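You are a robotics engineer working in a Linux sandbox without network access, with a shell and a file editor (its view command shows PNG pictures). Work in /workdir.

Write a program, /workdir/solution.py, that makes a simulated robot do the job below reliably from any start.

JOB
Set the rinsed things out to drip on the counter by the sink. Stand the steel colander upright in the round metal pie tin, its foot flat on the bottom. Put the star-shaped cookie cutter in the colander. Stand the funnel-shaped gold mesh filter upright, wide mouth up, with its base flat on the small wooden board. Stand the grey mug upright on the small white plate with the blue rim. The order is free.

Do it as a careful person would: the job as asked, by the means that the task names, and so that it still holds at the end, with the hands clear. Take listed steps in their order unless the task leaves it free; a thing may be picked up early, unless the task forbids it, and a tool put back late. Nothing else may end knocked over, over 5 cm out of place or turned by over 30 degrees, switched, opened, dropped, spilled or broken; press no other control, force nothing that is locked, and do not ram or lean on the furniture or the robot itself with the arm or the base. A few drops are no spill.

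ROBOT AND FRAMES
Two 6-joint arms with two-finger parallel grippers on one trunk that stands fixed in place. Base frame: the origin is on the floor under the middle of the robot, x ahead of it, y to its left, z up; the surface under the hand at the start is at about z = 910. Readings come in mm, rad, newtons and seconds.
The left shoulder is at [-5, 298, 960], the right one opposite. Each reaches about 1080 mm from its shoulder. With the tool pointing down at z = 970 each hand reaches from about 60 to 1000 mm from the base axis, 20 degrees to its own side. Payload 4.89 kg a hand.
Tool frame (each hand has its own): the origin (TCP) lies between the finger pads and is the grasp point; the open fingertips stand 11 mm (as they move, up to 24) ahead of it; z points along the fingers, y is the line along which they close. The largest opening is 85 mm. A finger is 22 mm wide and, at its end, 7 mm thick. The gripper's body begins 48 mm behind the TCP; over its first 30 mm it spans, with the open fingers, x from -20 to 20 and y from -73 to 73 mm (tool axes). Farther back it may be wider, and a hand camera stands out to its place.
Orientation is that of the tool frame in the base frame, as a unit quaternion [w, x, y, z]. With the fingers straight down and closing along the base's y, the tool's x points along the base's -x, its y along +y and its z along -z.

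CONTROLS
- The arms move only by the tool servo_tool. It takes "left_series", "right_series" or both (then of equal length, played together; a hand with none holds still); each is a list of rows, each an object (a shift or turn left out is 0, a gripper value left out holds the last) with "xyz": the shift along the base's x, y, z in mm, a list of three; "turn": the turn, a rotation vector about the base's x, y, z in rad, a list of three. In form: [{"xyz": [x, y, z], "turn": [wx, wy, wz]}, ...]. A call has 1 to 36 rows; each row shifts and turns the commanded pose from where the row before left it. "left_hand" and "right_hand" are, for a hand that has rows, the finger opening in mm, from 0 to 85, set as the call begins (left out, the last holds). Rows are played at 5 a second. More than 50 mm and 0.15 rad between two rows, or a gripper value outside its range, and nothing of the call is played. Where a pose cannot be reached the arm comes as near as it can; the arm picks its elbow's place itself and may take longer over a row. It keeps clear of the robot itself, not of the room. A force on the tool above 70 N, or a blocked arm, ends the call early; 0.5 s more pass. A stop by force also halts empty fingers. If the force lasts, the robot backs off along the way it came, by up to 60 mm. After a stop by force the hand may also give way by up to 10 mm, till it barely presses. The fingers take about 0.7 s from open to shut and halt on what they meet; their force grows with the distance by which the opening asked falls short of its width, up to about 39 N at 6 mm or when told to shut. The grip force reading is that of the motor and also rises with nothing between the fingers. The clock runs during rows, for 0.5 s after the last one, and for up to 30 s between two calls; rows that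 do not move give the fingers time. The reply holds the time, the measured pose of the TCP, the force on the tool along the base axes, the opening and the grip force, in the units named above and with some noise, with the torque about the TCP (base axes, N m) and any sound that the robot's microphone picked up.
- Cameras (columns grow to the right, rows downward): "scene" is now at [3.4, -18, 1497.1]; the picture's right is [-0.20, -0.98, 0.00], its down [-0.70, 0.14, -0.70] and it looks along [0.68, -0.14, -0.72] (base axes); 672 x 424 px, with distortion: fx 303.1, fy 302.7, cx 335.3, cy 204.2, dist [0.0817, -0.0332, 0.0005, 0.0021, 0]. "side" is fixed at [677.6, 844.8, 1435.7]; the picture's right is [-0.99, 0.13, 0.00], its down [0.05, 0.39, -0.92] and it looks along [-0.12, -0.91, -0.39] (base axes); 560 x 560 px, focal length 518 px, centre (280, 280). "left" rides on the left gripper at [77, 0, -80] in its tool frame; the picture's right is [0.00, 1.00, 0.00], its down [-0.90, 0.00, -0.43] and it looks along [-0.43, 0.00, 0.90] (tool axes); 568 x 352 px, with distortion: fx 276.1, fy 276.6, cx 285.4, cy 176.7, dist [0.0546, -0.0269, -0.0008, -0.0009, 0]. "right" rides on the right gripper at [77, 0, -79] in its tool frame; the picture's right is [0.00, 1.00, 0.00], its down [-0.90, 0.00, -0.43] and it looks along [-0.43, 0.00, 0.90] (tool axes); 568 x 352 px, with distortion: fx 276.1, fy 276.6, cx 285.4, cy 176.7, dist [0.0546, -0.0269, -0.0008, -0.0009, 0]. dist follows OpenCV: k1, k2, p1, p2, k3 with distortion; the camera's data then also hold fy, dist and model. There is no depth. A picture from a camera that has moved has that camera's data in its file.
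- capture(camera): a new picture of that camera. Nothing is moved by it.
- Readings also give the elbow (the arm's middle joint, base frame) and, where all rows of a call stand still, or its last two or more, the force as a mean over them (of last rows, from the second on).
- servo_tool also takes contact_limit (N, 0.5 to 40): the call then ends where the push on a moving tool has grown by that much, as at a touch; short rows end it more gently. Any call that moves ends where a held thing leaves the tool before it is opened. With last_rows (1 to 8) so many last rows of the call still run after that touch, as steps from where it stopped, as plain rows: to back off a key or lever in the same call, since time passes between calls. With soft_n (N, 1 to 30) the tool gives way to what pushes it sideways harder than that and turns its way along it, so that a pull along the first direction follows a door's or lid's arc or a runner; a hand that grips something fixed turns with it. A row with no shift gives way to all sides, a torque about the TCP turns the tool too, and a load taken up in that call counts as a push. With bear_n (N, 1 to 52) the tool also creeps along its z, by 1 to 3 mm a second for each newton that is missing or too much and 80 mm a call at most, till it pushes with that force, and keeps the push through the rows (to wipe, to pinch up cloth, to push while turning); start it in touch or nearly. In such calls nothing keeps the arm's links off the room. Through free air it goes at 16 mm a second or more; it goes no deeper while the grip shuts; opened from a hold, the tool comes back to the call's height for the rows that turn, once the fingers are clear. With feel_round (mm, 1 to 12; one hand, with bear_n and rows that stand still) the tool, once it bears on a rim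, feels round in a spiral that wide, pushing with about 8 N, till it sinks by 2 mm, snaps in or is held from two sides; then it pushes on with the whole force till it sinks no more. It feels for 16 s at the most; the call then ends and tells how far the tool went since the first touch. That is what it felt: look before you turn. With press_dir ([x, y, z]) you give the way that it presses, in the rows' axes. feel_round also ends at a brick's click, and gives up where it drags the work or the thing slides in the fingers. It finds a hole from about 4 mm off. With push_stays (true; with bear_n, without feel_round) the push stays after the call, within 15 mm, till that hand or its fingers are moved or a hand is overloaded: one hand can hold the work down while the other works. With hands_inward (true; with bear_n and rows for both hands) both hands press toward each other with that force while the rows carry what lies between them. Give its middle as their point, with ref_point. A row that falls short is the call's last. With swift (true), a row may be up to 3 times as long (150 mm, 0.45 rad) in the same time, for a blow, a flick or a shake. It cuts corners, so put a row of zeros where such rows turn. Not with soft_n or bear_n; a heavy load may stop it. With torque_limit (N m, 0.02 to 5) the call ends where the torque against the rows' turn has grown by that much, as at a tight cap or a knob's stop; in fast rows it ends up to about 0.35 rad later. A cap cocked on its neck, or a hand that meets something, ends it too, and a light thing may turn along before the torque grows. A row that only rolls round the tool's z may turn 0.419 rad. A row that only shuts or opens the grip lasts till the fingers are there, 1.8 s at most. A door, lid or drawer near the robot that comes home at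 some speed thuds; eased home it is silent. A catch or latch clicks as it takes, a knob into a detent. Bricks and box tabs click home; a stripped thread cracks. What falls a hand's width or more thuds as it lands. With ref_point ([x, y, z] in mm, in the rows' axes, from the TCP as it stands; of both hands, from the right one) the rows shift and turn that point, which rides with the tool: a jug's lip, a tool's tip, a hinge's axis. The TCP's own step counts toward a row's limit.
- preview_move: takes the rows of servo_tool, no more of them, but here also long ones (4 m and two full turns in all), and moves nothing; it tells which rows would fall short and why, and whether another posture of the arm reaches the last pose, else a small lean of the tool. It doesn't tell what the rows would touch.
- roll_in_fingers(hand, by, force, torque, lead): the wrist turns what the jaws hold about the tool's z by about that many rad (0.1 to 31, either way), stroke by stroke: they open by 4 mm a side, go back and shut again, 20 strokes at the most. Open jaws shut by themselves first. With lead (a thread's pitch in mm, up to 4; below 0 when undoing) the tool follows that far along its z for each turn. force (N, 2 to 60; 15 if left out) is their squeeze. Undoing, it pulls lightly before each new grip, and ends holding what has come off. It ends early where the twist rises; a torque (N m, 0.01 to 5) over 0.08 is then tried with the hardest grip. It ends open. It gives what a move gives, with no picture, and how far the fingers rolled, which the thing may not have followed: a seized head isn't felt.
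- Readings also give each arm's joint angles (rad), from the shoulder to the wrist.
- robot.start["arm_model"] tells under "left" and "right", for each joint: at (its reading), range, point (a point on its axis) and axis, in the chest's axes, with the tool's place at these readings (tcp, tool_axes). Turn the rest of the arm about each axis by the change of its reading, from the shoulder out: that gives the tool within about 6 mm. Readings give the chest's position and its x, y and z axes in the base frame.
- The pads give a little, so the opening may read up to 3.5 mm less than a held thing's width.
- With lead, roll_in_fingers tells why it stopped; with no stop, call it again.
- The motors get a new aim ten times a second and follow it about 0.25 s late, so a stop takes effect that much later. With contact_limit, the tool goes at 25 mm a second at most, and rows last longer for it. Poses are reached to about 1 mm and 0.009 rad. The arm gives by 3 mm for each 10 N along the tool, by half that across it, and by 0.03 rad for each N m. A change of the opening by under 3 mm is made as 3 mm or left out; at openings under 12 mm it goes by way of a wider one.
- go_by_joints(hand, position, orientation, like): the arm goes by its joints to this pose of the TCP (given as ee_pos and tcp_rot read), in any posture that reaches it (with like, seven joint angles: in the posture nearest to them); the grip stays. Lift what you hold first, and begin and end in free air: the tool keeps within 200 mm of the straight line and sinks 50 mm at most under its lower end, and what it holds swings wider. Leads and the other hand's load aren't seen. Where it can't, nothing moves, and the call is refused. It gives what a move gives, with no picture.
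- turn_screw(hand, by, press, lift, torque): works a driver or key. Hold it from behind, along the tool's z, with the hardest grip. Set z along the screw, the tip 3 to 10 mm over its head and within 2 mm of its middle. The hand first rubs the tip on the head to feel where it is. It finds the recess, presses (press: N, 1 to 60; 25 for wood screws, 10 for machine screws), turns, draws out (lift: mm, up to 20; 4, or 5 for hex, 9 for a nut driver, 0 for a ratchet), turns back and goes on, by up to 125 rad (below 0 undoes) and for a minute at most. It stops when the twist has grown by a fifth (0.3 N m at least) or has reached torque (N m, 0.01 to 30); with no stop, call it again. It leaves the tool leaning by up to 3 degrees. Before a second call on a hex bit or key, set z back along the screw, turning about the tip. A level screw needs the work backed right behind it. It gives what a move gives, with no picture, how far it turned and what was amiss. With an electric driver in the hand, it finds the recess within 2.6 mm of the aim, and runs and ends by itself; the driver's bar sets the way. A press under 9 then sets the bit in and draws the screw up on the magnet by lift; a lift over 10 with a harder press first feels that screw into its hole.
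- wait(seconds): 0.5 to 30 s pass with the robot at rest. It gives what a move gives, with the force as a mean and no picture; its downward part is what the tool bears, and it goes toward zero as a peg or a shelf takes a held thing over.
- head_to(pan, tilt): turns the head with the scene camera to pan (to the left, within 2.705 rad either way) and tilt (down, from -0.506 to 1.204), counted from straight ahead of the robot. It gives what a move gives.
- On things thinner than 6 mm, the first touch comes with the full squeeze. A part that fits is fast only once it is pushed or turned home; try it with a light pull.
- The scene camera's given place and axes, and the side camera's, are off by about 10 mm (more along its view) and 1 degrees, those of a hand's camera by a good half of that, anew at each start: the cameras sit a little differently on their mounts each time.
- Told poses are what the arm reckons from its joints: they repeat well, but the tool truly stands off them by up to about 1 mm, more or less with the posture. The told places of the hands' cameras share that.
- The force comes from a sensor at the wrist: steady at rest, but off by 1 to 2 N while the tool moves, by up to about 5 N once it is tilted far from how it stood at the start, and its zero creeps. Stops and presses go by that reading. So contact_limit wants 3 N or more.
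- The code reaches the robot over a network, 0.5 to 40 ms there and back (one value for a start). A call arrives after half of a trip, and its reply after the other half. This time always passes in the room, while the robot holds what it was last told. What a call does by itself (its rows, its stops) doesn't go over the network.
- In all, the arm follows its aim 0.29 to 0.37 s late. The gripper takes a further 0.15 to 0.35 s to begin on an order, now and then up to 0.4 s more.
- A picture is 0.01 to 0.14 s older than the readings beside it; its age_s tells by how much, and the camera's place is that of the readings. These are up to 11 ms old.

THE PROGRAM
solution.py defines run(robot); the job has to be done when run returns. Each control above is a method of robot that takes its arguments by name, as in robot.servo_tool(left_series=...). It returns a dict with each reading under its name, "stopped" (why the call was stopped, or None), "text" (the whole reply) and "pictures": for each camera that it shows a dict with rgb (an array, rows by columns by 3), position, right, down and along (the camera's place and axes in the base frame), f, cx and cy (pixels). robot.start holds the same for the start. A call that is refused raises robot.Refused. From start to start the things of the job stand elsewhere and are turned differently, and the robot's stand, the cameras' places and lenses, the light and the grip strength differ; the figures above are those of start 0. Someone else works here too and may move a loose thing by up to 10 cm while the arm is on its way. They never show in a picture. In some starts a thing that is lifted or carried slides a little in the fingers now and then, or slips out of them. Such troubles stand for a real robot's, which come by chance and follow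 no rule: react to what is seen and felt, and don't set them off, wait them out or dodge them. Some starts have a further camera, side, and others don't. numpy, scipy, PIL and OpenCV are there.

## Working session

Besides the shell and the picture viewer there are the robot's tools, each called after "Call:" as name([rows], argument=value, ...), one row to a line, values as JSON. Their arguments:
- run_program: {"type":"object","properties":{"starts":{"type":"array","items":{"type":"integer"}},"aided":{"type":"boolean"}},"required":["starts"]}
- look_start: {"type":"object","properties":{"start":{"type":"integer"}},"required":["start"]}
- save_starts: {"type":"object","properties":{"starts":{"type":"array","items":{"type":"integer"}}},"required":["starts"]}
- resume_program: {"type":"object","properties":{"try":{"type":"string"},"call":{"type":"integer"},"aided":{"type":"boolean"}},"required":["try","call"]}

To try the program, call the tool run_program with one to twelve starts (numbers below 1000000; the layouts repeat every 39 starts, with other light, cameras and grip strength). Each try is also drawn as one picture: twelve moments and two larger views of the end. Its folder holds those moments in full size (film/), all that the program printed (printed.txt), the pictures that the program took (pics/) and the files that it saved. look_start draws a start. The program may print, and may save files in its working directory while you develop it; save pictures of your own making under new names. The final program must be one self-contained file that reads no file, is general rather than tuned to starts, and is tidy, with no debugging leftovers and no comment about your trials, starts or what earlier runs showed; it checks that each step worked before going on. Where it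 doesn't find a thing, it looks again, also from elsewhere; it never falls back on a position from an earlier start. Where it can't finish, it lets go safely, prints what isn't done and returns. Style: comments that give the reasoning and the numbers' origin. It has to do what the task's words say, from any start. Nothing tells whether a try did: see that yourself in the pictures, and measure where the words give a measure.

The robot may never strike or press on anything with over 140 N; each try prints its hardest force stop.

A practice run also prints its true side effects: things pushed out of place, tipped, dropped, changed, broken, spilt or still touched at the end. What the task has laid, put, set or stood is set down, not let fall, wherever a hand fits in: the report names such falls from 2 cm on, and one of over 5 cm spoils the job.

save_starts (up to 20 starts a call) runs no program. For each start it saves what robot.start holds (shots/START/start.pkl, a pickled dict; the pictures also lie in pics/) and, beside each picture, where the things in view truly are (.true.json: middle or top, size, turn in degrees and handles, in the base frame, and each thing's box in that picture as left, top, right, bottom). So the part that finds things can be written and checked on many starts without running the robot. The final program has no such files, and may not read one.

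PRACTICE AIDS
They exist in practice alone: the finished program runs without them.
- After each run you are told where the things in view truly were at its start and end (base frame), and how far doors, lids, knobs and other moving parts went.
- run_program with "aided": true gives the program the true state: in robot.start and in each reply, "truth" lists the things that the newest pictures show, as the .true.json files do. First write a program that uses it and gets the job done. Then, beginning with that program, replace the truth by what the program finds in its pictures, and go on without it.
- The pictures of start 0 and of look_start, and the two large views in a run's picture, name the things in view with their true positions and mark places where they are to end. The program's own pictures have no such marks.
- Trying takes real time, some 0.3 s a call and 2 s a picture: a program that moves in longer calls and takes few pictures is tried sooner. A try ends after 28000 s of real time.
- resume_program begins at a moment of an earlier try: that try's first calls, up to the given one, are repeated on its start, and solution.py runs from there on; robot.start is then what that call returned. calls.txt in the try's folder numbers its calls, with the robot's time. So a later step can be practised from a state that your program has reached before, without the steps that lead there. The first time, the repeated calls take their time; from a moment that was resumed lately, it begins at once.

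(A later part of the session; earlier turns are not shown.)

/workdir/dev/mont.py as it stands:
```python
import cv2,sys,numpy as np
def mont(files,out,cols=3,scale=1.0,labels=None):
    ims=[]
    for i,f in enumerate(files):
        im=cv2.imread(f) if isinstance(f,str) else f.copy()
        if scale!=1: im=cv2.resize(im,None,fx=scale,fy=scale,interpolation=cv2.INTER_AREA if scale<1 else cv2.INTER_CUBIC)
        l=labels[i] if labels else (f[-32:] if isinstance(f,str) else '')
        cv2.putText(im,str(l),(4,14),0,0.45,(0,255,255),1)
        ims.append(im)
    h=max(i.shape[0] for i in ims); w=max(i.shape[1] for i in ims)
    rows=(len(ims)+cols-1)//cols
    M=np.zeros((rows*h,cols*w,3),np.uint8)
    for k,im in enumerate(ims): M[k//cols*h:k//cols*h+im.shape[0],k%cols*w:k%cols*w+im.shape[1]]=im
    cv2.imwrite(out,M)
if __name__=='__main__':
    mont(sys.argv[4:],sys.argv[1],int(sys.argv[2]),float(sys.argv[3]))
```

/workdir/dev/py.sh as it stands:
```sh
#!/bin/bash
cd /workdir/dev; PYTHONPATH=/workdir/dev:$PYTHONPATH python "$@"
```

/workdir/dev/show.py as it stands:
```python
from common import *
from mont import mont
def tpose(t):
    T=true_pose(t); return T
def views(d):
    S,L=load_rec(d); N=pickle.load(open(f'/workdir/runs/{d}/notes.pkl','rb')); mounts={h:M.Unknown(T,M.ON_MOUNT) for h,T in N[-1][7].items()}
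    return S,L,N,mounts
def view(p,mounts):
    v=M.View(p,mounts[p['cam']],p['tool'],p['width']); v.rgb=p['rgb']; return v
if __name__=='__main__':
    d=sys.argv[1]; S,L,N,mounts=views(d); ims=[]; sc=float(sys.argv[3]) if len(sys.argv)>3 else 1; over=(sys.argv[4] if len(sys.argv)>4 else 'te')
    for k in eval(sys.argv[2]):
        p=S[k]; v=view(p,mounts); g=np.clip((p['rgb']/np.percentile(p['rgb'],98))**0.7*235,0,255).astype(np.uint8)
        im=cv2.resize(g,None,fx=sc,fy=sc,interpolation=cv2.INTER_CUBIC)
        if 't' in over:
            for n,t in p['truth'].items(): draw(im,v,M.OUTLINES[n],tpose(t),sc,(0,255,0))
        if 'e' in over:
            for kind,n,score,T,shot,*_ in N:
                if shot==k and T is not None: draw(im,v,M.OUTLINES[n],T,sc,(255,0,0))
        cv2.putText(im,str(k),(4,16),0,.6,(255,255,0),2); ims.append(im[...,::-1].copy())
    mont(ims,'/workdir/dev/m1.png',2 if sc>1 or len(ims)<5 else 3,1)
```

Call:
run_program(starts=[38,39,40,41,43,44,45,46,47,48,49,50], aided=true)

```text
start 38: the program ran to its end; ended at 288 s after 172 calls; force stops 0; side effects: none; picture: runs/017_start38/film.png
truly, at the start (base frame, mm): mesh filter cone middle [733.0, -180.0, 945.0], turned 159.0 degrees; small board middle [840.0, -441.0, 916.0], turned -166.0 degrees; colander middle [429.0, -25.0, 972.0], turned -99.0 degrees; pie tin middle [521.0, -330.0, 927.0], turned 1.0 degrees; star cookie cutter middle [397.0, -507.0, 920.0], turned 107.0 degrees; grey mug middle [840.0, 294.0, 969.0], turned -2.0 degrees; side plate middle [719.0, 71.0, 918.0], turned 95.0 degrees
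truly, at the end (base frame, mm): mesh filter cone middle [839.0, -437.0, 957.0], turned 144.0 degrees; small board middle [840.0, -441.0, 916.0], turned -166.0 degrees; colander middle [520.0, -331.0, 976.0], turned -96.0 degrees; pie tin middle [521.0, -330.0, 927.0], turned 1.0 degrees; star cookie cutter middle [519.0, -328.0, 946.0], turned 112.0 degrees; grey mug middle [727.0, 56.0, 965.0], turned -61.0 degrees; side plate middle [719.0, 71.0, 918.0], turned 95.0 degrees; dishwasher dial middle [322.0, -385.0, 762.0], turned to 0.0 degrees (shut 0.0, open 210.0)
truly, parts that move: dishwasher dial turns from 0 (shut) to 210 (open) degrees: 0 at the start, 0 to 0 on the way, 0 at the end; faucet spout turns from 0 (shut) to 95 (open) degrees: 0 at the start, 0 to 0 on the way, 0 at the end; cold tap turns from 0 (shut) to 80 (open) degrees: 0 at the start, 0 to 0 on the way, 0 at the end; hot tap turns from 0 (shut) to 80 (open) degrees: 0 at the start, 0 to 0 on the way, 0 at the end; sink light switch turns from -18 (shut) to 18 (open) degrees: -18 at the start, -18 to -18 on the way, -18 at the end; disposal switch turns from -18 (shut) to 18 (open) degrees: -18 at the start, -18 to -18 on the way, -18 at the end; dishwasher start button slides from 0 (shut) to 2 (open) mm: -0 at the start, -0 to -0 on the way, -0 at the end; microwave door turns from 0 (shut) to 100 (open) degrees: 0 at the start, 0 to 0 on the way, 0 at the end
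the board is not seen where it should be; looking again

start 39: the program ran to its end; ended at 226 s after 136 calls; force stops 0; side effects: none; picture: runs/017_start39/film.png
truly, at the start (base frame, mm): mesh filter cone middle [720.0, -169.0, 945.0], turned -91.0 degrees; small board middle [754.0, -344.0, 916.0], turned 67.0 degrees; colander middle [445.0, -13.0, 972.0], turned 51.0 degrees; pie tin middle [490.0, -370.0, 927.0], turned -90.0 degrees; star cookie cutter middle [780.0, -504.0, 920.0], turned 143.0 degrees; grey mug middle [859.0, 283.0, 969.0], turned -103.0 degrees; side plate middle [792.0, 7.0, 918.0], turned -109.0 degrees
truly, at the end (base frame, mm): mesh filter cone middle [754.0, -342.0, 957.0], turned -66.0 degrees; small board middle [754.0, -344.0, 916.0], turned 67.0 degrees; colander middle [490.0, -373.0, 976.0], turned 51.0 degrees; pie tin middle [490.0, -370.0, 927.0], turned -90.0 degrees; star cookie cutter middle [489.0, -372.0, 946.0], turned 145.0 degrees; grey mug middle [790.0, -8.0, 965.0], turned -102.0 degrees; side plate middle [792.0, 7.0, 918.0], turned -109.0 degrees; dishwasher dial middle [322.0, -385.0, 762.0], turned to -0.0 degrees (shut 0.0, open 210.0)
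truly, parts that move: dishwasher dial turns from 0 (shut) to 210 (open) degrees: -0 at the start, -0 to -0 on the way, -0 at the end; faucet spout turns from 0 (shut) to 95 (open) degrees: 0 at the start, 0 to 0 on the way, 0 at the end; cold tap turns from 0 (shut) to 80 (open) degrees: 0 at the start, 0 to 0 on the way, 0 at the end; hot tap turns from 0 (shut) to 80 (open) degrees: 0 at the start, 0 to 0 on the way, 0 at the end; sink light switch turns from -18 (shut) to 18 (open) degrees: -18 at the start, -18 to -18 on the way, -18 at the end; disposal switch turns from -18 (shut) to 18 (open) degrees: -18 at the start, -18 to -18 on the way, -18 at the end; dishwasher start button slides from 0 (shut) to 2 (open) mm: -0 at the start, -0 to -0 on the way, -0 at the end; microwave door turns from 0 (shut) to 100 (open) degrees: 0 at the start, 0 to 0 on the way, 0 at the end
the cutter is not seen where it should be; looking again

start 40: the program ran to its end; ended at 297 s after 160 calls; force stops 0; side effects: none; picture: runs/017_start40/film.png
truly, at the start (base frame, mm): mesh filter cone middle [856.0, -306.0, 945.0], turned 20.0 degrees; small board middle [871.0, -542.0, 916.0], turned 162.0 degrees; colander middle [523.0, -27.0, 972.0], turned -175.0 degrees; pie tin middle [514.0, -350.0, 927.0], turned 170.0 degrees; star cookie cutter middle [691.0, -344.0, 920.0], turned 168.0 degrees; grey mug middle [894.0, 218.0, 969.0], turned 110.0 degrees; side plate middle [810.0, 17.0, 918.0], turned 35.0 degrees
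truly, at the end (base frame, mm): mesh filter cone middle [870.0, -540.0, 957.0], turned 20.0 degrees; small board middle [871.0, -542.0, 916.0], turned 162.0 degrees; colander middle [513.0, -349.0, 976.0], turned -176.0 degrees; pie tin middle [514.0, -350.0, 927.0], turned 170.0 degrees; star cookie cutter middle [511.0, -348.0, 946.0], turned 113.0 degrees; grey mug middle [805.0, 32.0, 965.0], turned 112.0 degrees; side plate middle [810.0, 17.0, 918.0], turned 35.0 degrees; dishwasher dial middle [372.0, -385.0, 762.0], turned to -0.0 degrees (shut 0.0, open 210.0)
truly, parts that move: dishwasher dial turns from 0 (shut) to 210 (open) degrees: -0 at the start, -0 to -0 on the way, -0 at the end; faucet spout turns from 0 (shut) to 95 (open) degrees: 0 at the start, 0 to 0 on the way, 0 at the end; cold tap turns from 0 (shut) to 80 (open) degrees: 0 at the start, 0 to 0 on the way, 0 at the end; sink light switch turns from -18 (shut) to 18 (open) degrees: -18 at the start, -18 to -18 on the way, -18 at the end; disposal switch turns from -18 (shut) to 18 (open) degrees: -18 at the start, -18 to -18 on the way, -18 at the end; dishwasher start button slides from 0 (shut) to 2 (open) mm: -0 at the start, -0 to -0 on the way, -0 at the end; microwave door turns from 0 (shut) to 100 (open) degrees: 0 at the start, 0 to 0 on the way, 0 at the end; microwave turntable turns from 0 (shut) to 90 (open) degrees: 0 at the start, 0 to 0 on the way, 0 at the end
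what the right hand held has slipped out; looking again
the cutter is not seen where it should be; looking again

start 41: the program ran to its end; ended at 214 s after 133 calls; force stops 0; side effects: none; picture: runs/017_start41/film.png
truly, at the start (base frame, mm): mesh filter cone middle [873.0, -148.0, 945.0], turned -88.0 degrees; small board middle [779.0, -408.0, 916.0], turned 12.0 degrees; colander middle [488.0, 68.0, 972.0], turned -3.0 degrees; pie tin middle [505.0, -341.0, 927.0], turned 14.0 degrees; star cookie cutter middle [593.0, -545.0, 920.0], turned -148.0 degrees; grey mug middle [894.0, 222.0, 969.0], turned 110.0 degrees; side plate middle [802.0, 43.0, 918.0], turned -92.0 degrees
truly, at the end (base frame, mm): mesh filter cone middle [782.0, -407.0, 957.0], turned -99.0 degrees; small board middle [779.0, -408.0, 916.0], turned 12.0 degrees; colander middle [503.0, -341.0, 976.0], turned 0.0 degrees; pie tin middle [505.0, -341.0, 927.0], turned 14.0 degrees; star cookie cutter middle [501.0, -342.0, 946.0], turned -132.0 degrees; grey mug middle [796.0, 60.0, 965.0], turned 107.0 degrees; side plate middle [802.0, 43.0, 918.0], turned -92.0 degrees; dishwasher dial middle [372.0, -385.0, 762.0], turned to -0.0 degrees (shut 0.0, open 210.0)
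truly, parts that move: dishwasher dial turns from 0 (shut) to 210 (open) degrees: -0 at the start, -0 to -0 on the way, -0 at the end; faucet spout turns from 0 (shut) to 95 (open) degrees: 0 at the start, 0 to 0 on the way, 0 at the end; cold tap turns from 0 (shut) to 80 (open) degrees: 0 at the start, 0 to 0 on the way, 0 at the end; hot tap turns from 0 (shut) to 80 (open) degrees: 0 at the start, 0 to 0 on the way, 0 at the end; sink light switch turns from -18 (shut) to 18 (open) degrees: -18 at the start, -18 to -18 on the way, -18 at the end; disposal switch turns from -18 (shut) to 18 (open) degrees: -18 at the start, -18 to -18 on the way, -18 at the end; dishwasher start button slides from 0 (shut) to 2 (open) mm: -0 at the start, -0 to -0 on the way, -0 at the end; microwave door turns from 0 (shut) to 100 (open) degrees: 0 at the start, 0 to 0 on the way, 0 at the end

start 43: the program ran to its end; ended at 221 s after 128 calls; force stops 0; side effects: none; picture: runs/017_start43/film.png
truly, at the start (base frame, mm): mesh filter cone middle [765.0, -266.0, 945.0], turned -85.0 degrees; small board middle [833.0, -549.0, 916.0], turned -166.0 degrees; colander middle [483.0, -63.0, 972.0], turned -170.0 degrees; pie tin middle [517.0, -398.0, 927.0], turned 67.0 degrees; star cookie cutter middle [435.0, -597.0, 920.0], turned -151.0 degrees; grey mug middle [844.0, 167.0, 969.0], turned 110.0 degrees; side plate middle [798.0, -97.0, 918.0], turned -11.0 degrees
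truly, at the end (base frame, mm): mesh filter cone middle [833.0, -549.0, 957.0], turned -84.0 degrees; small board middle [833.0, -549.0, 916.0], turned -166.0 degrees; colander middle [517.0, -398.0, 976.0], turned -172.0 degrees; pie tin middle [517.0, -398.0, 927.0], turned 67.0 degrees; star cookie cutter middle [516.0, -399.0, 946.0], turned -155.0 degrees; grey mug middle [791.0, -81.0, 965.0], turned 109.0 degrees; side plate middle [798.0, -97.0, 918.0], turned -11.0 degrees; dishwasher dial middle [322.0, -435.0, 762.0], turned to -0.0 degrees (shut 0.0, open 210.0)
truly, parts that move: dishwasher dial turns from 0 (shut) to 210 (open) degrees: -0 at the start, -0 to -0 on the way, -0 at the end; faucet spout turns from 0 (shut) to 95 (open) degrees: 0 at the start, 0 to 0 on the way, 0 at the end; cold tap turns from 0 (shut) to 80 (open) degrees: 0 at the start, 0 to 0 on the way, 0 at the end; hot tap turns from 0 (shut) to 80 (open) degrees: 0 at the start, 0 to 0 on the way, 0 at the end; sink light switch turns from -18 (shut) to 18 (open) degrees: -18 at the start, -18 to -18 on the way, -18 at the end; disposal switch turns from -18 (shut) to 18 (open) degrees: -18 at the start, -18 to -18 on the way, -18 at the end; dishwasher start button slides from 0 (shut) to 2 (open) mm: -0 at the start, -0 to -0 on the way, -0 at the end; microwave door turns from 0 (shut) to 100 (open) degrees: 0 at the start, 0 to 0 on the way, 0 at the end

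start 44: the program ran to its end; ended at 229 s after 140 calls; force stops 0; side effects: none; picture: runs/017_start44/film.png
truly, at the start (base frame, mm): mesh filter cone middle [750.0, -220.0, 945.0], turned -90.0 degrees; small board middle [790.0, -460.0, 916.0], turned 97.0 degrees; colander middle [502.0, -53.0, 972.0], turned 118.0 degrees; pie tin middle [459.0, -478.0, 927.0], turned -175.0 degrees; star cookie cutter middle [862.0, -588.0, 920.0], turned 19.0 degrees; grey mug middle [894.0, 181.0, 969.0], turned 110.0 degrees; side plate middle [871.0, -53.0, 918.0], turned -178.0 degrees
truly, at the end (base frame, mm): mesh filter cone middle [792.0, -460.0, 957.0], turned -90.0 degrees; small board middle [790.0, -460.0, 916.0], turned 97.0 degrees; colander middle [459.0, -478.0, 976.0], turned 118.0 degrees; pie tin middle [459.0, -478.0, 927.0], turned -175.0 degrees; star cookie cutter middle [462.0, -477.0, 946.0], turned 21.0 degrees; grey mug middle [867.0, -38.0, 965.0], turned 114.0 degrees; side plate middle [871.0, -53.0, 918.0], turned -178.0 degrees; dishwasher dial middle [372.0, -435.0, 762.0], turned to -0.0 degrees (shut 0.0, open 210.0)
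truly, parts that move: dishwasher dial turns from 0 (shut) to 210 (open) degrees: -0 at the start, -0 to -0 on the way, -0 at the end; faucet spout turns from 0 (shut) to 95 (open) degrees: 0 at the start, 0 to 0 on the way, 0 at the end; cold tap turns from 0 (shut) to 80 (open) degrees: 0 at the start, 0 to 0 on the way, 0 at the end; hot tap turns from 0 (shut) to 80 (open) degrees: 0 at the start, 0 to 0 on the way, 0 at the end; sink light switch turns from -18 (shut) to 18 (open) degrees: -18 at the start, -18 to -18 on the way, -18 at the end; disposal switch turns from -18 (shut) to 18 (open) degrees: -18 at the start, -18 to -18 on the way, -18 at the end; dishwasher start button slides from 0 (shut) to 2 (open) mm: -0 at the start, -0 to -0 on the way, -0 at the end; microwave door turns from 0 (shut) to 100 (open) degrees: 0 at the start, 0 to 0 on the way, 0 at the end

start 45: the program ran to its end; ended at 235 s after 132 calls; force stops 0; side effects: none; picture: runs/017_start45/film.png
truly, at the start (base frame, mm): mesh filter cone middle [750.0, -170.0, 945.0], turned -90.0 degrees; small board middle [820.0, -362.0, 916.0], turned -60.0 degrees; colander middle [500.0, -35.0, 972.0], turned 111.0 degrees; pie tin middle [525.0, -362.0, 927.0], turned 14.0 degrees; star cookie cutter middle [640.0, -533.0, 920.0], turned -90.0 degrees; grey mug middle [895.0, 280.0, 969.0], turned -140.0 degrees; side plate middle [789.0, 33.0, 918.0], turned -112.0 degrees
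truly, at the end (base frame, mm): mesh filter cone middle [821.0, -362.0, 957.0], turned -88.0 degrees; small board middle [820.0, -362.0, 916.0], turned -60.0 degrees; colander middle [525.0, -364.0, 976.0], turned 113.0 degrees; pie tin middle [525.0, -362.0, 927.0], turned 14.0 degrees; star cookie cutter middle [527.0, -365.0, 946.0], turned -27.0 degrees; grey mug middle [773.0, 24.0, 965.0], turned -154.0 degrees; side plate middle [789.0, 33.0, 918.0], turned -112.0 degrees; dishwasher dial middle [372.0, -385.0, 762.0], turned to -0.0 degrees (shut 0.0, open 210.0)
truly, parts that move: dishwasher dial turns from 0 (shut) to 210 (open) degrees: -0 at the start, -0 to -0 on the way, -0 at the end; faucet spout turns from 0 (shut) to 95 (open) degrees: 0 at the start, 0 to 0 on the way, 0 at the end; cold tap turns from 0 (shut) to 80 (open) degrees: 0 at the start, 0 to 0 on the way, 0 at the end; hot tap turns from 0 (shut) to 80 (open) degrees: 0 at the start, 0 to 0 on the way, 0 at the end; sink light switch turns from -18 (shut) to 18 (open) degrees: -18 at the start, -18 to -18 on the way, -18 at the end; disposal switch turns from -18 (shut) to 18 (open) degrees: -18 at the start, -18 to -18 on the way, -18 at the end; dishwasher start button slides from 0 (shut) to 2 (open) mm: -0 at the start, -0 to -0 on the way, -0 at the end; microwave door turns from 0 (shut) to 100 (open) degrees: 0 at the start, 0 to 0 on the way, 0 at the end

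start 46: the program ran to its end; ended at 300 s after 169 calls; force stops 0; side effects: none; picture: runs/017_start46/film.png
truly, at the start (base frame, mm): mesh filter cone middle [771.0, -570.0, 945.0], turned -80.0 degrees; small board middle [700.0, -770.0, 916.0], turned 0.0 degrees; colander middle [464.0, -466.0, 972.0], turned 171.0 degrees; pie tin middle [490.0, -770.0, 927.0], turned -90.0 degrees; star cookie cutter middle [686.0, -949.0, 920.0], turned -161.0 degrees; grey mug middle [845.0, -104.0, 969.0], turned -180.0 degrees; side plate middle [820.0, -331.0, 918.0], turned 77.0 degrees; faucet spout middle [789.0, 111.0, 1135.0], turned to 0.0 degrees (shut 0.0, open 95.0)
truly, at the end (base frame, mm): mesh filter cone middle [699.0, -771.0, 957.0], turned -125.0 degrees; small board middle [700.0, -770.0, 916.0], turned 0.0 degrees; colander middle [490.0, -772.0, 976.0], turned 175.0 degrees; pie tin middle [490.0, -770.0, 927.0], turned -90.0 degrees; star cookie cutter middle [492.0, -787.0, 946.0], turned -142.0 degrees; grey mug middle [806.0, -319.0, 965.0], turned 137.0 degrees; side plate middle [820.0, -331.0, 918.0], turned 77.0 degrees; dishwasher start button middle [331.0, -400.0, 775.0], slid to -0.0 (shut 0.0, open 2.0); round griddle middle [596.0, 391.0, 866.0], turned -90.0 degrees
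truly, parts that move: faucet spout turns from 0 (shut) to 95 (open) degrees: 0 at the start, 0 to 0 on the way, 0 at the end; dishwasher start button slides from 0 (shut) to 2 (open) mm: -0 at the start, -0 to -0 on the way, -0 at the end; cold tap turns from 0 (shut) to 80 (open) degrees: 0 at the start, 0 to 0 on the way, 0 at the end; sink light switch turns from -18 (shut) to 18 (open) degrees: -18 at the start, -18 to -18 on the way, -18 at the end; sink window sash slides from 0 (shut) to 320 (open) mm: 0 at the start, 0 to 0 on the way, 0 at the end; hot tap turns from 0 (shut) to 80 (open) degrees: 0 at the start, 0 to 0 on the way, 0 at the end; disposal switch turns from -18 (shut) to 18 (open) degrees: -18 at the start, -18 to -18 on the way, -18 at the end; microwave door turns from 0 (shut) to 100 (open) degrees: 0 at the start, 0 to 0 on the way, 0 at the end
what the right hand held has slipped out; looking again

start 47: the program ran to its end; ended at 210 s after 123 calls; force stops 0; side effects: none; picture: runs/017_start47/film.png
truly, at the start (base frame, mm): mesh filter cone middle [762.0, -161.0, 945.0], turned -2.0 degrees; small board middle [743.0, -375.0, 916.0], turned -60.0 degrees; colander middle [465.0, 43.0, 972.0], turned -96.0 degrees; pie tin middle [424.0, -275.0, 927.0], turned 86.0 degrees; star cookie cutter middle [679.0, -546.0, 920.0], turned -85.0 degrees; grey mug middle [827.0, 207.0, 969.0], turned -95.0 degrees; side plate middle [787.0, 21.0, 918.0], turned 163.0 degrees
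truly, at the end (base frame, mm): mesh filter cone middle [742.0, -375.0, 957.0], turned 0.0 degrees; small board middle [743.0, -375.0, 916.0], turned -60.0 degrees; colander middle [424.0, -277.0, 976.0], turned -96.0 degrees; pie tin middle [424.0, -275.0, 927.0], turned 86.0 degrees; star cookie cutter middle [427.0, -280.0, 946.0], turned -53.0 degrees; grey mug middle [777.0, 6.0, 965.0], turned -125.0 degrees; side plate middle [787.0, 21.0, 918.0], turned 163.0 degrees; dishwasher dial middle [322.0, -385.0, 762.0], turned to -0.0 degrees (shut 0.0, open 210.0)
truly, parts that move: dishwasher dial turns from 0 (shut) to 210 (open) degrees: -0 at the start, -0 to -0 on the way, -0 at the end; faucet spout turns from 0 (shut) to 95 (open) degrees: 0 at the start, 0 to 0 on the way, 0 at the end; cold tap turns from 0 (shut) to 80 (open) degrees: 0 at the start, 0 to 0 on the way, 0 at the end; hot tap turns from 0 (shut) to 80 (open) degrees: 0 at the start, 0 to 0 on the way, 0 at the end; sink light switch turns from -18 (shut) to 18 (open) degrees: -18 at the start, -18 to -18 on the way, -18 at the end; disposal switch turns from -18 (shut) to 18 (open) degrees: -18 at the start, -18 to -18 on the way, -18 at the end; dishwasher start button slides from 0 (shut) to 2 (open) mm: -0 at the start, -0 to -0 on the way, -0 at the end; microwave door turns from 0 (shut) to 100 (open) degrees: 0 at the start, 0 to 0 on the way, 0 at the end
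the cutter is not seen where it should be; looking again

start 48: the program ran to its end; ended at 202 s after 126 calls; force stops 0; side effects: none; picture: runs/017_start48/film.png
truly, at the start (base frame, mm): mesh filter cone middle [693.0, -173.0, 945.0], turned 180.0 degrees; small board middle [707.0, -368.0, 916.0], turned -8.0 degrees; colander middle [426.0, -17.0, 972.0], turned 101.0 degrees; pie tin middle [357.0, -382.0, 927.0], turned -91.0 degrees; star cookie cutter middle [617.0, -547.0, 920.0], turned -87.0 degrees; grey mug middle [791.0, 250.0, 969.0], turned 178.0 degrees; side plate middle [744.0, 13.0, 918.0], turned -31.0 degrees; glass cabinet right door middle [574.0, -421.0, 1677.0], turned to 0.0 degrees (shut 0.0, open 105.0)
truly, at the end (base frame, mm): mesh filter cone middle [703.0, -369.0, 957.0], turned -178.0 degrees; small board middle [707.0, -368.0, 916.0], turned -8.0 degrees; colander middle [358.0, -385.0, 976.0], turned 82.0 degrees; pie tin middle [357.0, -382.0, 927.0], turned -91.0 degrees; star cookie cutter middle [358.0, -388.0, 946.0], turned -103.0 degrees; grey mug middle [735.0, 22.0, 965.0], turned 130.0 degrees; side plate middle [744.0, 13.0, 918.0], turned -31.0 degrees; dishwasher dial middle [272.0, -385.0, 762.0], turned to -0.0 degrees (shut 0.0, open 210.0); microwave door middle [463.0, -754.0, 1051.0], turned to 0.0 degrees (shut 0.0, open 100.0)
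truly, parts that move: glass cabinet right door turns from 0 (shut) to 105 (open) degrees: 0 at the start, 0 to 0 on the way, 0 at the end; dishwasher dial turns from 0 (shut) to 210 (open) degrees: -0 at the start, -0 to -0 on the way, -0 at the end; microwave door turns from 0 (shut) to 100 (open) degrees: 0 at the start, 0 to 0 on the way, 0 at the end; faucet spout turns from 0 (shut) to 95 (open) degrees: 0 at the start, 0 to 0 on the way, 0 at the end; cold tap turns from 0 (shut) to 80 (open) degrees: 0 at the start, 0 to 0 on the way, 0 at the end; hot tap turns from 0 (shut) to 80 (open) degrees: 0 at the start, 0 to 0 on the way, 0 at the end; sink light switch turns from -18 (shut) to 18 (open) degrees: -18 at the start, -18 to -18 on the way, -18 at the end; disposal switch turns from -18 (shut) to 18 (open) degrees: -18 at the start, -18 to -18 on the way, -18 at the end

start 49: the program ran to its end; ended at 308 s after 155 calls; force stops 0; side effects: sink mug tipped; picture: runs/017_start49/film.png
truly, at the start (base frame, mm): mesh filter cone middle [724.0, -178.0, 945.0], turned 139.0 degrees; small board middle [770.0, -341.0, 916.0], turned -90.0 degrees; colander middle [448.0, -104.0, 972.0], turned -79.0 degrees; pie tin middle [428.0, -459.0, 927.0], turned 174.0 degrees; star cookie cutter middle [662.0, -546.0, 920.0], turned 48.0 degrees; grey mug middle [844.0, 239.0, 969.0], turned 110.0 degrees; side plate middle [811.0, 36.0, 918.0], turned -11.0 degrees; glass cabinet right door middle [624.0, -421.0, 1677.0], turned to 0.0 degrees (shut 0.0, open 105.0)
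truly, at the end (base frame, mm): mesh filter cone middle [768.0, -341.0, 957.0], turned 141.0 degrees; small board middle [770.0, -341.0, 916.0], turned -90.0 degrees; colander middle [426.0, -459.0, 976.0], turned -83.0 degrees; pie tin middle [428.0, -459.0, 927.0], turned 174.0 degrees; star cookie cutter middle [428.0, -458.0, 946.0], turned 41.0 degrees; grey mug middle [851.0, 169.0, 954.0], turned 136.0 degrees; side plate middle [811.0, 35.0, 918.0], turned -11.0 degrees; dishwasher dial middle [322.0, -385.0, 762.0], turned to -0.0 degrees (shut 0.0, open 210.0)
truly, parts that move: glass cabinet right door turns from 0 (shut) to 105 (open) degrees: 0 at the start, 0 to 0 on the way, 0 at the end; dishwasher dial turns from 0 (shut) to 210 (open) degrees: -0 at the start, -0 to -0 on the way, -0 at the end; faucet spout turns from 0 (shut) to 95 (open) degrees: 0 at the start, 0 to 0 on the way, 0 at the end; cold tap turns from 0 (shut) to 80 (open) degrees: 0 at the start, 0 to 0 on the way, 0 at the end; hot tap turns from 0 (shut) to 80 (open) degrees: 0 at the start, 0 to 0 on the way, 0 at the end; sink light switch turns from -18 (shut) to 18 (open) degrees: -18 at the start, -18 to -18 on the way, -18 at the end; disposal switch turns from -18 (shut) to 18 (open) degrees: -18 at the start, -18 to -18 on the way, -18 at the end; dishwasher start button slides from 0 (shut) to 2 (open) mm: -0 at the start, -0 to -0 on the way, -0 at the end
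what the left hand held has slipped out; looking again
no hand has room to take the mug to the plate; it has to wait
no hand has room to take the mug to the plate; it has to wait
no hand has room to take the mug to the plate; it has to wait
no hand has room to take the mug to the plate; it has to wait
not done: the mug is not known to be on the plate

start 50: the program ran to its end; ended at 240 s after 139 calls; force stops 0; side effects: none; picture: runs/017_start50/film.png
truly, at the start (base frame, mm): mesh filter cone middle [773.0, -221.0, 945.0], turned -100.0 degrees; small board middle [802.0, -411.0, 916.0], turned -92.0 degrees; colander middle [542.0, -124.0, 972.0], turned -95.0 degrees; pie tin middle [427.0, -536.0, 927.0], turned 86.0 degrees; star cookie cutter middle [775.0, -529.0, 920.0], turned -64.0 degrees; grey mug middle [844.0, 247.0, 969.0], turned 110.0 degrees; side plate middle [815.0, 33.0, 918.0], turned 13.0 degrees; glass cabinet right door middle [624.0, -421.0, 1677.0], turned to 0.0 degrees (shut 0.0, open 105.0)
truly, at the end (base frame, mm): mesh filter cone middle [801.0, -411.0, 957.0], turned -99.0 degrees; small board middle [802.0, -411.0, 916.0], turned -92.0 degrees; colander middle [426.0, -536.0, 976.0], turned -92.0 degrees; pie tin middle [427.0, -536.0, 927.0], turned 86.0 degrees; star cookie cutter middle [428.0, -538.0, 946.0], turned -63.0 degrees; grey mug middle [823.0, 50.0, 965.0], turned 66.0 degrees; side plate middle [815.0, 33.0, 918.0], turned 13.0 degrees; dishwasher dial middle [322.0, -385.0, 762.0], turned to -0.0 degrees (shut 0.0, open 210.0)
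truly, parts that move: glass cabinet right door turns from 0 (shut) to 105 (open) degrees: 0 at the start, 0 to 0 on the way, 0 at the end; dishwasher dial turns from 0 (shut) to 210 (open) degrees: -0 at the start, -0 to -0 on the way, -0 at the end; faucet spout turns from 0 (shut) to 95 (open) degrees: 0 at the start, 0 to 0 on the way, 0 at the end; cold tap turns from 0 (shut) to 80 (open) degrees: 0 at the start, 0 to 0 on the way, 0 at the end; sink light switch turns from -18 (shut) to 18 (open) degrees: -18 at the start, -18 to -18 on the way, -18 at the end; disposal switch turns from -18 (shut) to 18 (open) degrees: -18 at the start, -18 to -18 on the way, -18 at the end; dishwasher start button slides from 0 (shut) to 2 (open) mm: -0 at the start, -0 to -0 on the way, -0 at the end; microwave door turns from 0 (shut) to 100 (open) degrees: 0 at the start, 0 to 0 on the way, 0 at the end
```

```bash
cd /workdir/dev && grep -E "mug|left the tool" ../runs/017_start49/trace.txt | sed -E 's/, / /g' | cut -c1-150 | tail -12; grep -E "board" ../runs/017_start38/trace.txt | sed -E 's/, / /g' | cut -c1-130; tail -12 ../runs/017_start49/trace.txt | cut -c1-100; C=$(grep "askew mug" ../runs/017_start49/trace.txt | head -1 | sed -E 's/^#([0-9]+).*/\1/'); ./py.sh t_x.py 017_start49 $((C+12)) mug | cut -c1-220; P=$(grep "askew mug" ../runs/017_start49/trace.txt | head -1 | sed -E 's/^#[0-9]+ p([0-9]+).*/\1/'); ./py.sh show.py 017_start49 "[$P-3,$P-2,$P-1,$P]" 1 x
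```

```text
#18 p7 handle mug 0.10 at [850.0 222.2 920.6] yaw 110 lean 0.0 err [-0.4 0.7 -0.9] true yaw 110 tilt 0
#21 p8 handle mug 0.32 at [850.0 222.2 920.6] yaw 110 lean 0.0 err [-0.4 0.7 -0.9] true yaw 110 tilt 0
#99 p39 confirm mug 1.50 at [851.2 221.3 921.0] yaw 111 lean 0.0 err [0.6 -0.3 -0.5] true yaw 110 tilt 0
#101 p40 confirm mug 1.51 at [851.6 221.3 921.1] yaw 112 lean 0.0 err [0.6 -0.4 -0.4] true yaw 110 tilt 0
#103 p41 load mug 1.85 at [853.8 219.9 921.6] yaw 111 lean 0.9 err [1.5 -1.2 -0.1] true yaw 108 tilt 0
#105 p42 load mug 2.07 at [854.8 220.1 943.4] yaw 112 lean 0.1 err [1.7 -0.6 -0.1] true yaw 108 tilt 1
#107 p43 load mug 1.53 at [833.2 120.3 926.9] yaw 98 lean 4.5 err [-1.8 -1.6 -0.1] true yaw 86 tilt 4
#109 p44 load mug 1.64 at [822.4 115.2 939.6] yaw 94 lean 9.1 err [-1.0 -0.8 1.5] true yaw 85 tilt 10
#110 t188.0 l n7  -> [799.2 101.2 1063.4] F[0.2 0.6 1.7] w0.0 stopped in row 7 (left hand): the held thing left the tool; the commanded pose is now th
#121 p47 askew mug 1.27 at [838.8 117.9 944.9] yaw 10 lean 66.8 err [25.6 -17.6 -1.9] true yaw 136 tilt 66
#121 p47 handle mug 1.13 at [838.8 117.9 944.9] yaw 122 lean 66.8 err [-1.3 -2.6 2.3] true yaw 136 tilt 66
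#121 p47 handle mug 1.13 at [838.8 117.9 944.9] yaw 122 lean 66.8 err [-1.3 -2.6 2.3] true yaw 136 tilt 66
#18 p7 find board 1.34 at [841.1 -440.4 909.1] yaw 14 lean 0.0 err [1.1 0.6 -0.9] true yaw -166 tilt 0
#81 p34 confirm board 1.33 at [839.5 -440.8 908.4] yaw 14 lean 0.0 err [-0.5 0.2 -1.6] true yaw -166 tilt 0
#85 p35 confirm board 0.00 at [839.8 -440.9 908.7] yaw 14 lean 0.0 err [-0.2 0.1 -1.3] true yaw -166 tilt 0
#87 p36 find board 0.79 at [845.5 -464.2 909.3] yaw 13 lean 0.0 err [5.5 -23.2 -0.7] true yaw -166 tilt 0
#89 p37 find board 0.88 at [838.3 -438.3 909.9] yaw 13 lean 0.0 err [-1.7 2.7 -0.1] true yaw -166 tilt 0
#91 p38 find board 0.27 at [749.5 -365.7 909.9] yaw 155 lean 0.0 err [-90.5 75.3 -0.1] true yaw -166 tilt 0
#93 p39 find board 0.15 at [788.8 -318.2 910.0] yaw 44 lean 0.0 err [-51.2 122.8 -0.0] true yaw -166 tilt 0
#113 p47 find board 1.41 at [841.3 -441.9 909.8] yaw 14 lean 0.0 err [1.3 -0.9 -0.2] true yaw -166 tilt 0
#130 p54 confirm board 1.35 at [840.1 -441.9 909.3] yaw 13 lean 0.0 err [0.1 -0.9 -0.7] true yaw -166 tilt 0
#134 p55 confirm board 0.00 at [839.1 -441.7 908.7] yaw 13 lean 0.0 err [-0.9 -0.7 -1.3] true yaw -166 tilt 0
#169 p69 confirm board 1.72 at [841.0 -440.9 909.0] yaw 14 lean 0.0 err [1.0 0.1 -1.0] true yaw -166 tilt 0
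#146 p56 confirm filter 1.46 at [767.8, -339.5, 922.1] yaw -0 lean 0.0 err [-0.2, 1.5, -0.4] true ya
#147 t286.4 r n4 {'right_hand': 85.0} -> [655.5, -246.1, 1095.5] F[3.2, 2.9, -2.4] w85.0  
#148 t289.1 r n10 {'right_hand': 85.0} -> [457.5, -417.6, 1126.4] F[-0.1, -0.4, 0.6] w85.0  
#149 t290.6 r n4 {'right_hand': 85.0} -> [444.1, -430.6, 1059.3] F[0.2, -1.1, 0.7] w85.0  
#150 p57 confirm cutter 1.70 at [427.2, -458.6, 937.9] yaw 41 lean 0.0 err [-0.8, -0.6, 1.9] true ya
#151 t296.3 r n23 {'right_hand': 85.0} -> [402.7, -369.3, 1126.3] F[1.9, 1.4, -0.6] w85.0  
#152 p58 confirm pie tin 2.01 at [428.4, -460.8, 910.4] yaw -0 lean 0.0 err [0.4, -1.8, 0.4] true ya
#152 p58 confirm colander 2.52 at [425.9, -458.4, 914.8] yaw 98 lean 0.0 err [-0.1, 0.6, 1.3] true y
#153 t302.0 r n24 {'right_hand': 85.0} -> [692.9, -276.9, 1046.5] F[2.8, 3.0, -2.0] w85.0  
#154 p59 confirm board 2.07 at [769.7, -339.9, 909.4] yaw 90 lean 0.0 err [-0.3, 1.1, -0.6] true yaw
#154 p59 confirm filter 1.57 at [767.7, -339.5, 922.1] yaw -0 lean 0.0 err [-0.3, 1.5, -0.4] true ya
#155 t307.8 r n25 {'right_hand': 85.0} -> [305.1, -344.1, 1119.1] F[0.9, -0.9, 0.9] w85.0  Traceback (most recent call last):
  File "/workdir/dev/t_x.py", line 10, in <module>
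    w,note,st,L=state(sys.argv[1],int(sys.argv[2])); th=w.things[sys.argv[3]]; tg=w.things[M.GOALS[th.name]]
                ~~~~~^^^^^^^^^^^^^^^^^^^^^^^^^^^^^^
  File "/workdir/dev/t_x.py", line 3, in state
    S,L,N,mounts=views(d); note=[x for x in N if x[5]<=call][-1]
                 ~~~~~^^^
  File "/workdir/dev/show.py", line 6, in views
    S,L=load_rec(d); N=pickle.load(open(f'/workdir/runs/{d}/notes.pkl','rb')); mounts={h:M.Unknown(T,M.ON_MOUNT) for h,T in N[-1][7].items()}
        ~~~~~~~~^^^
  File "/workdir/dev/common.py", line 57, in load_rec
    if p['cam'] in M.INWARD: h=p['cam']; p['tool']=M.pose(p['state'][h+'_ee_pos'],quat_to_R(p['state'][h+'_tcp_rot'])); p['width']=min(p['state'][h+'_width'],85.)
                                                          ~~~~~~~~~~^^^^^^^^^^^^^
KeyError: 'left_ee_pos'
Traceback (most recent call last):
  File "/workdir/dev/show.py", line 11, in <module>
    d=sys.argv[1]; S,L,N,mounts=views(d); ims=[]; sc=float(sys.argv[3]) if len(sys.argv)>3 else 1; over=(sys.argv[4] if len(sys.argv)>4 else 'te')
                                ~~~~~^^^
  File "/workdir/dev/show.py", line 6, in views
    S,L=load_rec(d); N=pickle.load(open(f'/workdir/runs/{d}/notes.pkl','rb')); mounts={h:M.Unknown(T,M.ON_MOUNT) for h,T in N[-1][7].items()}
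        ~~~~~~~~^^^
  File "/workdir/dev/common.py", line 57, in load_rec
    if p['cam'] in M.INWARD: h=p['cam']; p['tool']=M.pose(p['state'][h+'_ee_pos'],quat_to_R(p['state'][h+'_tcp_rot'])); p['width']=min(p['state'][h+'_width'],85.)
                                                          ~~~~~~~~~~^^^^^^^^^^^^^
KeyError: 'left_ee_pos'
```

View /workdir/dev/m1.png

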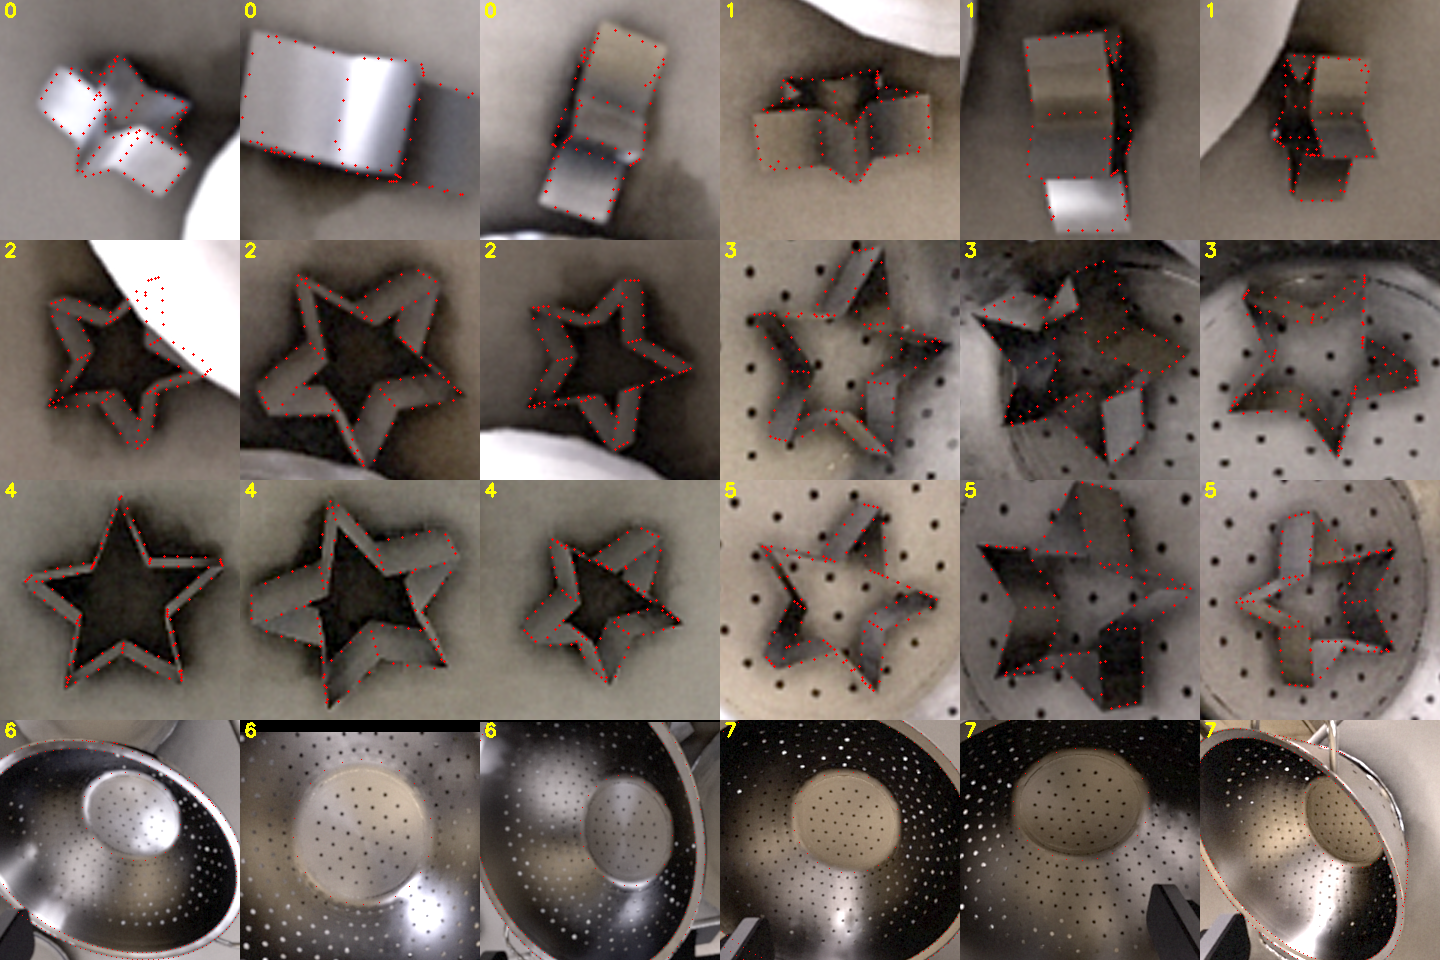

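```bash
cd /workdir; ls; ls dev dev/parts; wc -l dev/parts/*; cat dev/common.py; ls runs | tail -20
```

```text
dev
pics
runs
shots
solution.py
start0
dev:
base.py
build.sh
bundle.py
cache
cal.py
common.py
ed.py
fake.py
hard
kit.pkl
low.sh
m1.png
m2.png
mk.sh
mk5.sh
mont.py
o1.txt
o2.txt
off.pkl
ortho.py
parts
parts_v1
parts_v2
py.sh
rec.py
s_conf.py
shape.pkl
show.py
summ.py
summ2.py
t_ask2.py
t_askew.py
t_avg.py
t_board.py
t_close.py
t_conf.py
t_crop.py
t_dbg.py
t_find.py
t_h.py
t_hand.py
t_hard.py
t_heat.py
t_heat2.py
t_k2.py
t_kit.py
t_kl.py
t_lay.py
t_ld.py
t_mount.py
t_multi.py
t_nudge.py
t_plan.py
t_prof.py
t_rings.py
t_slide.py
t_x.py
t_y.py
t_z.py
tmpmod.py
tr.sh
vis.py
x1.py
x2.py
x3.py
x4.py
x5.py

dev/parts:
p0_head.py
p1_arm.py
p2_world.py
p3_see.py
p4_find.py
p5_plan.py
p6_rig.py
p7_eyes.py
p8_job.py
   106 dev/parts/p0_head.py
   100 dev/parts/p1_arm.py
   371 dev/parts/p2_world.py
   245 dev/parts/p3_see.py
   288 dev/parts/p4_find.py
   333 dev/parts/p5_plan.py
    98 dev/parts/p6_rig.py
   314 dev/parts/p7_eyes.py
   271 dev/parts/p8_job.py
  2126 total
from vis import *
from base import quat_to_R
import tmpmod as M, time, os
np.set_printoptions(precision=1,suppress=True,linewidth=200)
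NAME={'colander':'colander','pie tin':'pie tin','star cookie cutter':'cutter','mesh filter cone':'filter','small board':'board','grey mug':'mug','side plate':'plate'}
def true_pose(t):
    c=np.array(t['centre'],float); y=np.radians(t['yaw']); n=NAME[t['name']]
    if n=='mug':
        h=np.array(t['handles'][0])-c; y=np.arctan2(h[1],h[0]); c=c-18.7*M.level(y)
    if n=='cutter': c=c-2.9*M.level(y)
    c[2]=t['foot_top_z'][0]
    return M.pose(c,M.yawed(y))
def start_truth(s):
    T={}
    for f in glob.glob(f'/workdir/shots/{s}/pics/*.true.json'):
        for t in json.load(open(f))['things']:
            if t['name'] in NAME: T[NAME[t['name']]]=true_pose(t)
    return T
def start_views(s):
    st=pickle.load(open(f'/workdir/shots/{s}/start.pkl','rb')); V=[]
    cache=f'/workdir/dev/cache/m{s}.pkl'; C=pickle.load(open(cache,'rb')) if os.path.exists(cache) else {}
    for h in ('left','right'):
        m=M.Unknown(np.eye(4),(3,3,7,.011,.011,.011))
        v=M.View(st['pictures'][h],m,M.pose(st[h+'_ee_pos'],quat_to_R(st[h+'_tcp_rot'])),st[h+'_width'])
        if h in C: m.pose=C[h]
        else: M.fit_mount(v); C[h]=m.pose
        b=M.hand_balls(v.width); b=b[b[:,0]<40]; v.paint_balls(v.blocked,M.apply(v.tool,b[:,:3]),b[:,3]); v.blocked=cv2.dilate(v.blocked,np.ones((9,9)))
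        v.rgb=st['pictures'][h]['rgb']; V.append(v)
    os.makedirs('/workdir/dev/cache',exist_ok=True); pickle.dump(C,open(cache,'wb'))
    return V
def draw(im,v,o,T,s=1,col=(0,255,0),mask=None):
    px=v.trace(o,T)[0]
    if mask is not None: px=px[v.open_at(px,mask)]
    for u in px: cv2.circle(im,(int((u[0]+.5)*s),int((u[1]+.5)*s)),0 if s<2 else 1,col,-1)
OFF=pickle.load(open('/workdir/dev/off.pkl','rb'))
def world(s):
    w=M.World(); w.kitchen=M.pose(np.r_[OFF[s]+[322,-604],0])
    for n,T in start_truth(s).items(): w.things[n].pose=T
    w.surveyed=True; w.arms={h:(M.PARKED,85.) for h in M.INWARD}
    w.kitchen=M.pose(np.r_[OFF[s]+[322,-604],0])
    return w
def why(w,hand,tool,width):
    q=M.joints_for(hand,tool); _,c,r=M.arm_balls(hand,q,width); out=[]
    for i,(f,h,rd) in enumerate(M.FURNITURE+M.WORKTOPS):
        g=M.box_gap(w.kitchen@f,h,rd,c)-r; out.append((g.min(),f'F{i}',g.argmin()))
    for n,t in w.things.items():
        g=(t.gap(c)-r)[M.PADS:]; out.append((g.min(),n,g.argmin()+M.PADS))
    return ' '.join(f'{n}:b{b}:{g:.0f}' for g,n,b in sorted(out)[:3])
def load_rec(d):
    S,L=pickle.load(open(f'/workdir/runs/{d}/rec.pkl','rb')); s=int(d.split('start')[1])
    cur=dict(pickle.load(open(f'/workdir/shots/{s%39}/start.pkl','rb'))) if s<40 else {}
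    k=0
    for i,(n,a,o) in enumerate(L):
        if 'left_ee_pos' in o: cur=o
        while k<len(S) and S[k]['call']==i+1:
            p=S[k]; k+=1; p['state']=p.get('state',cur); p['truth']={NAME[t['name']]:t for t in (p['reply'].get('truth') or []) if t['name'] in NAME}
            if p['cam'] in M.INWARD: h=p['cam']; p['tool']=M.pose(p['state'][h+'_ee_pos'],quat_to_R(p['state'][h+'_tcp_rot'])); p['width']=min(p['state'][h+'_width'],85.)
    return S,L
SURV=sorted([os.path.basename(d) for d in glob.glob('/workdir/runs/00[67]_*')],key=lambda d:int(d.split('start')[1]))
015_start29
015_start8
016_start0
016_start12
016_start31
016_start33
016_start36
016_start37
017_start38
017_start39
017_start40
017_start41
017_start43
017_start44
017_start45
017_start46
017_start47
017_start48
017_start49
017_start50
```

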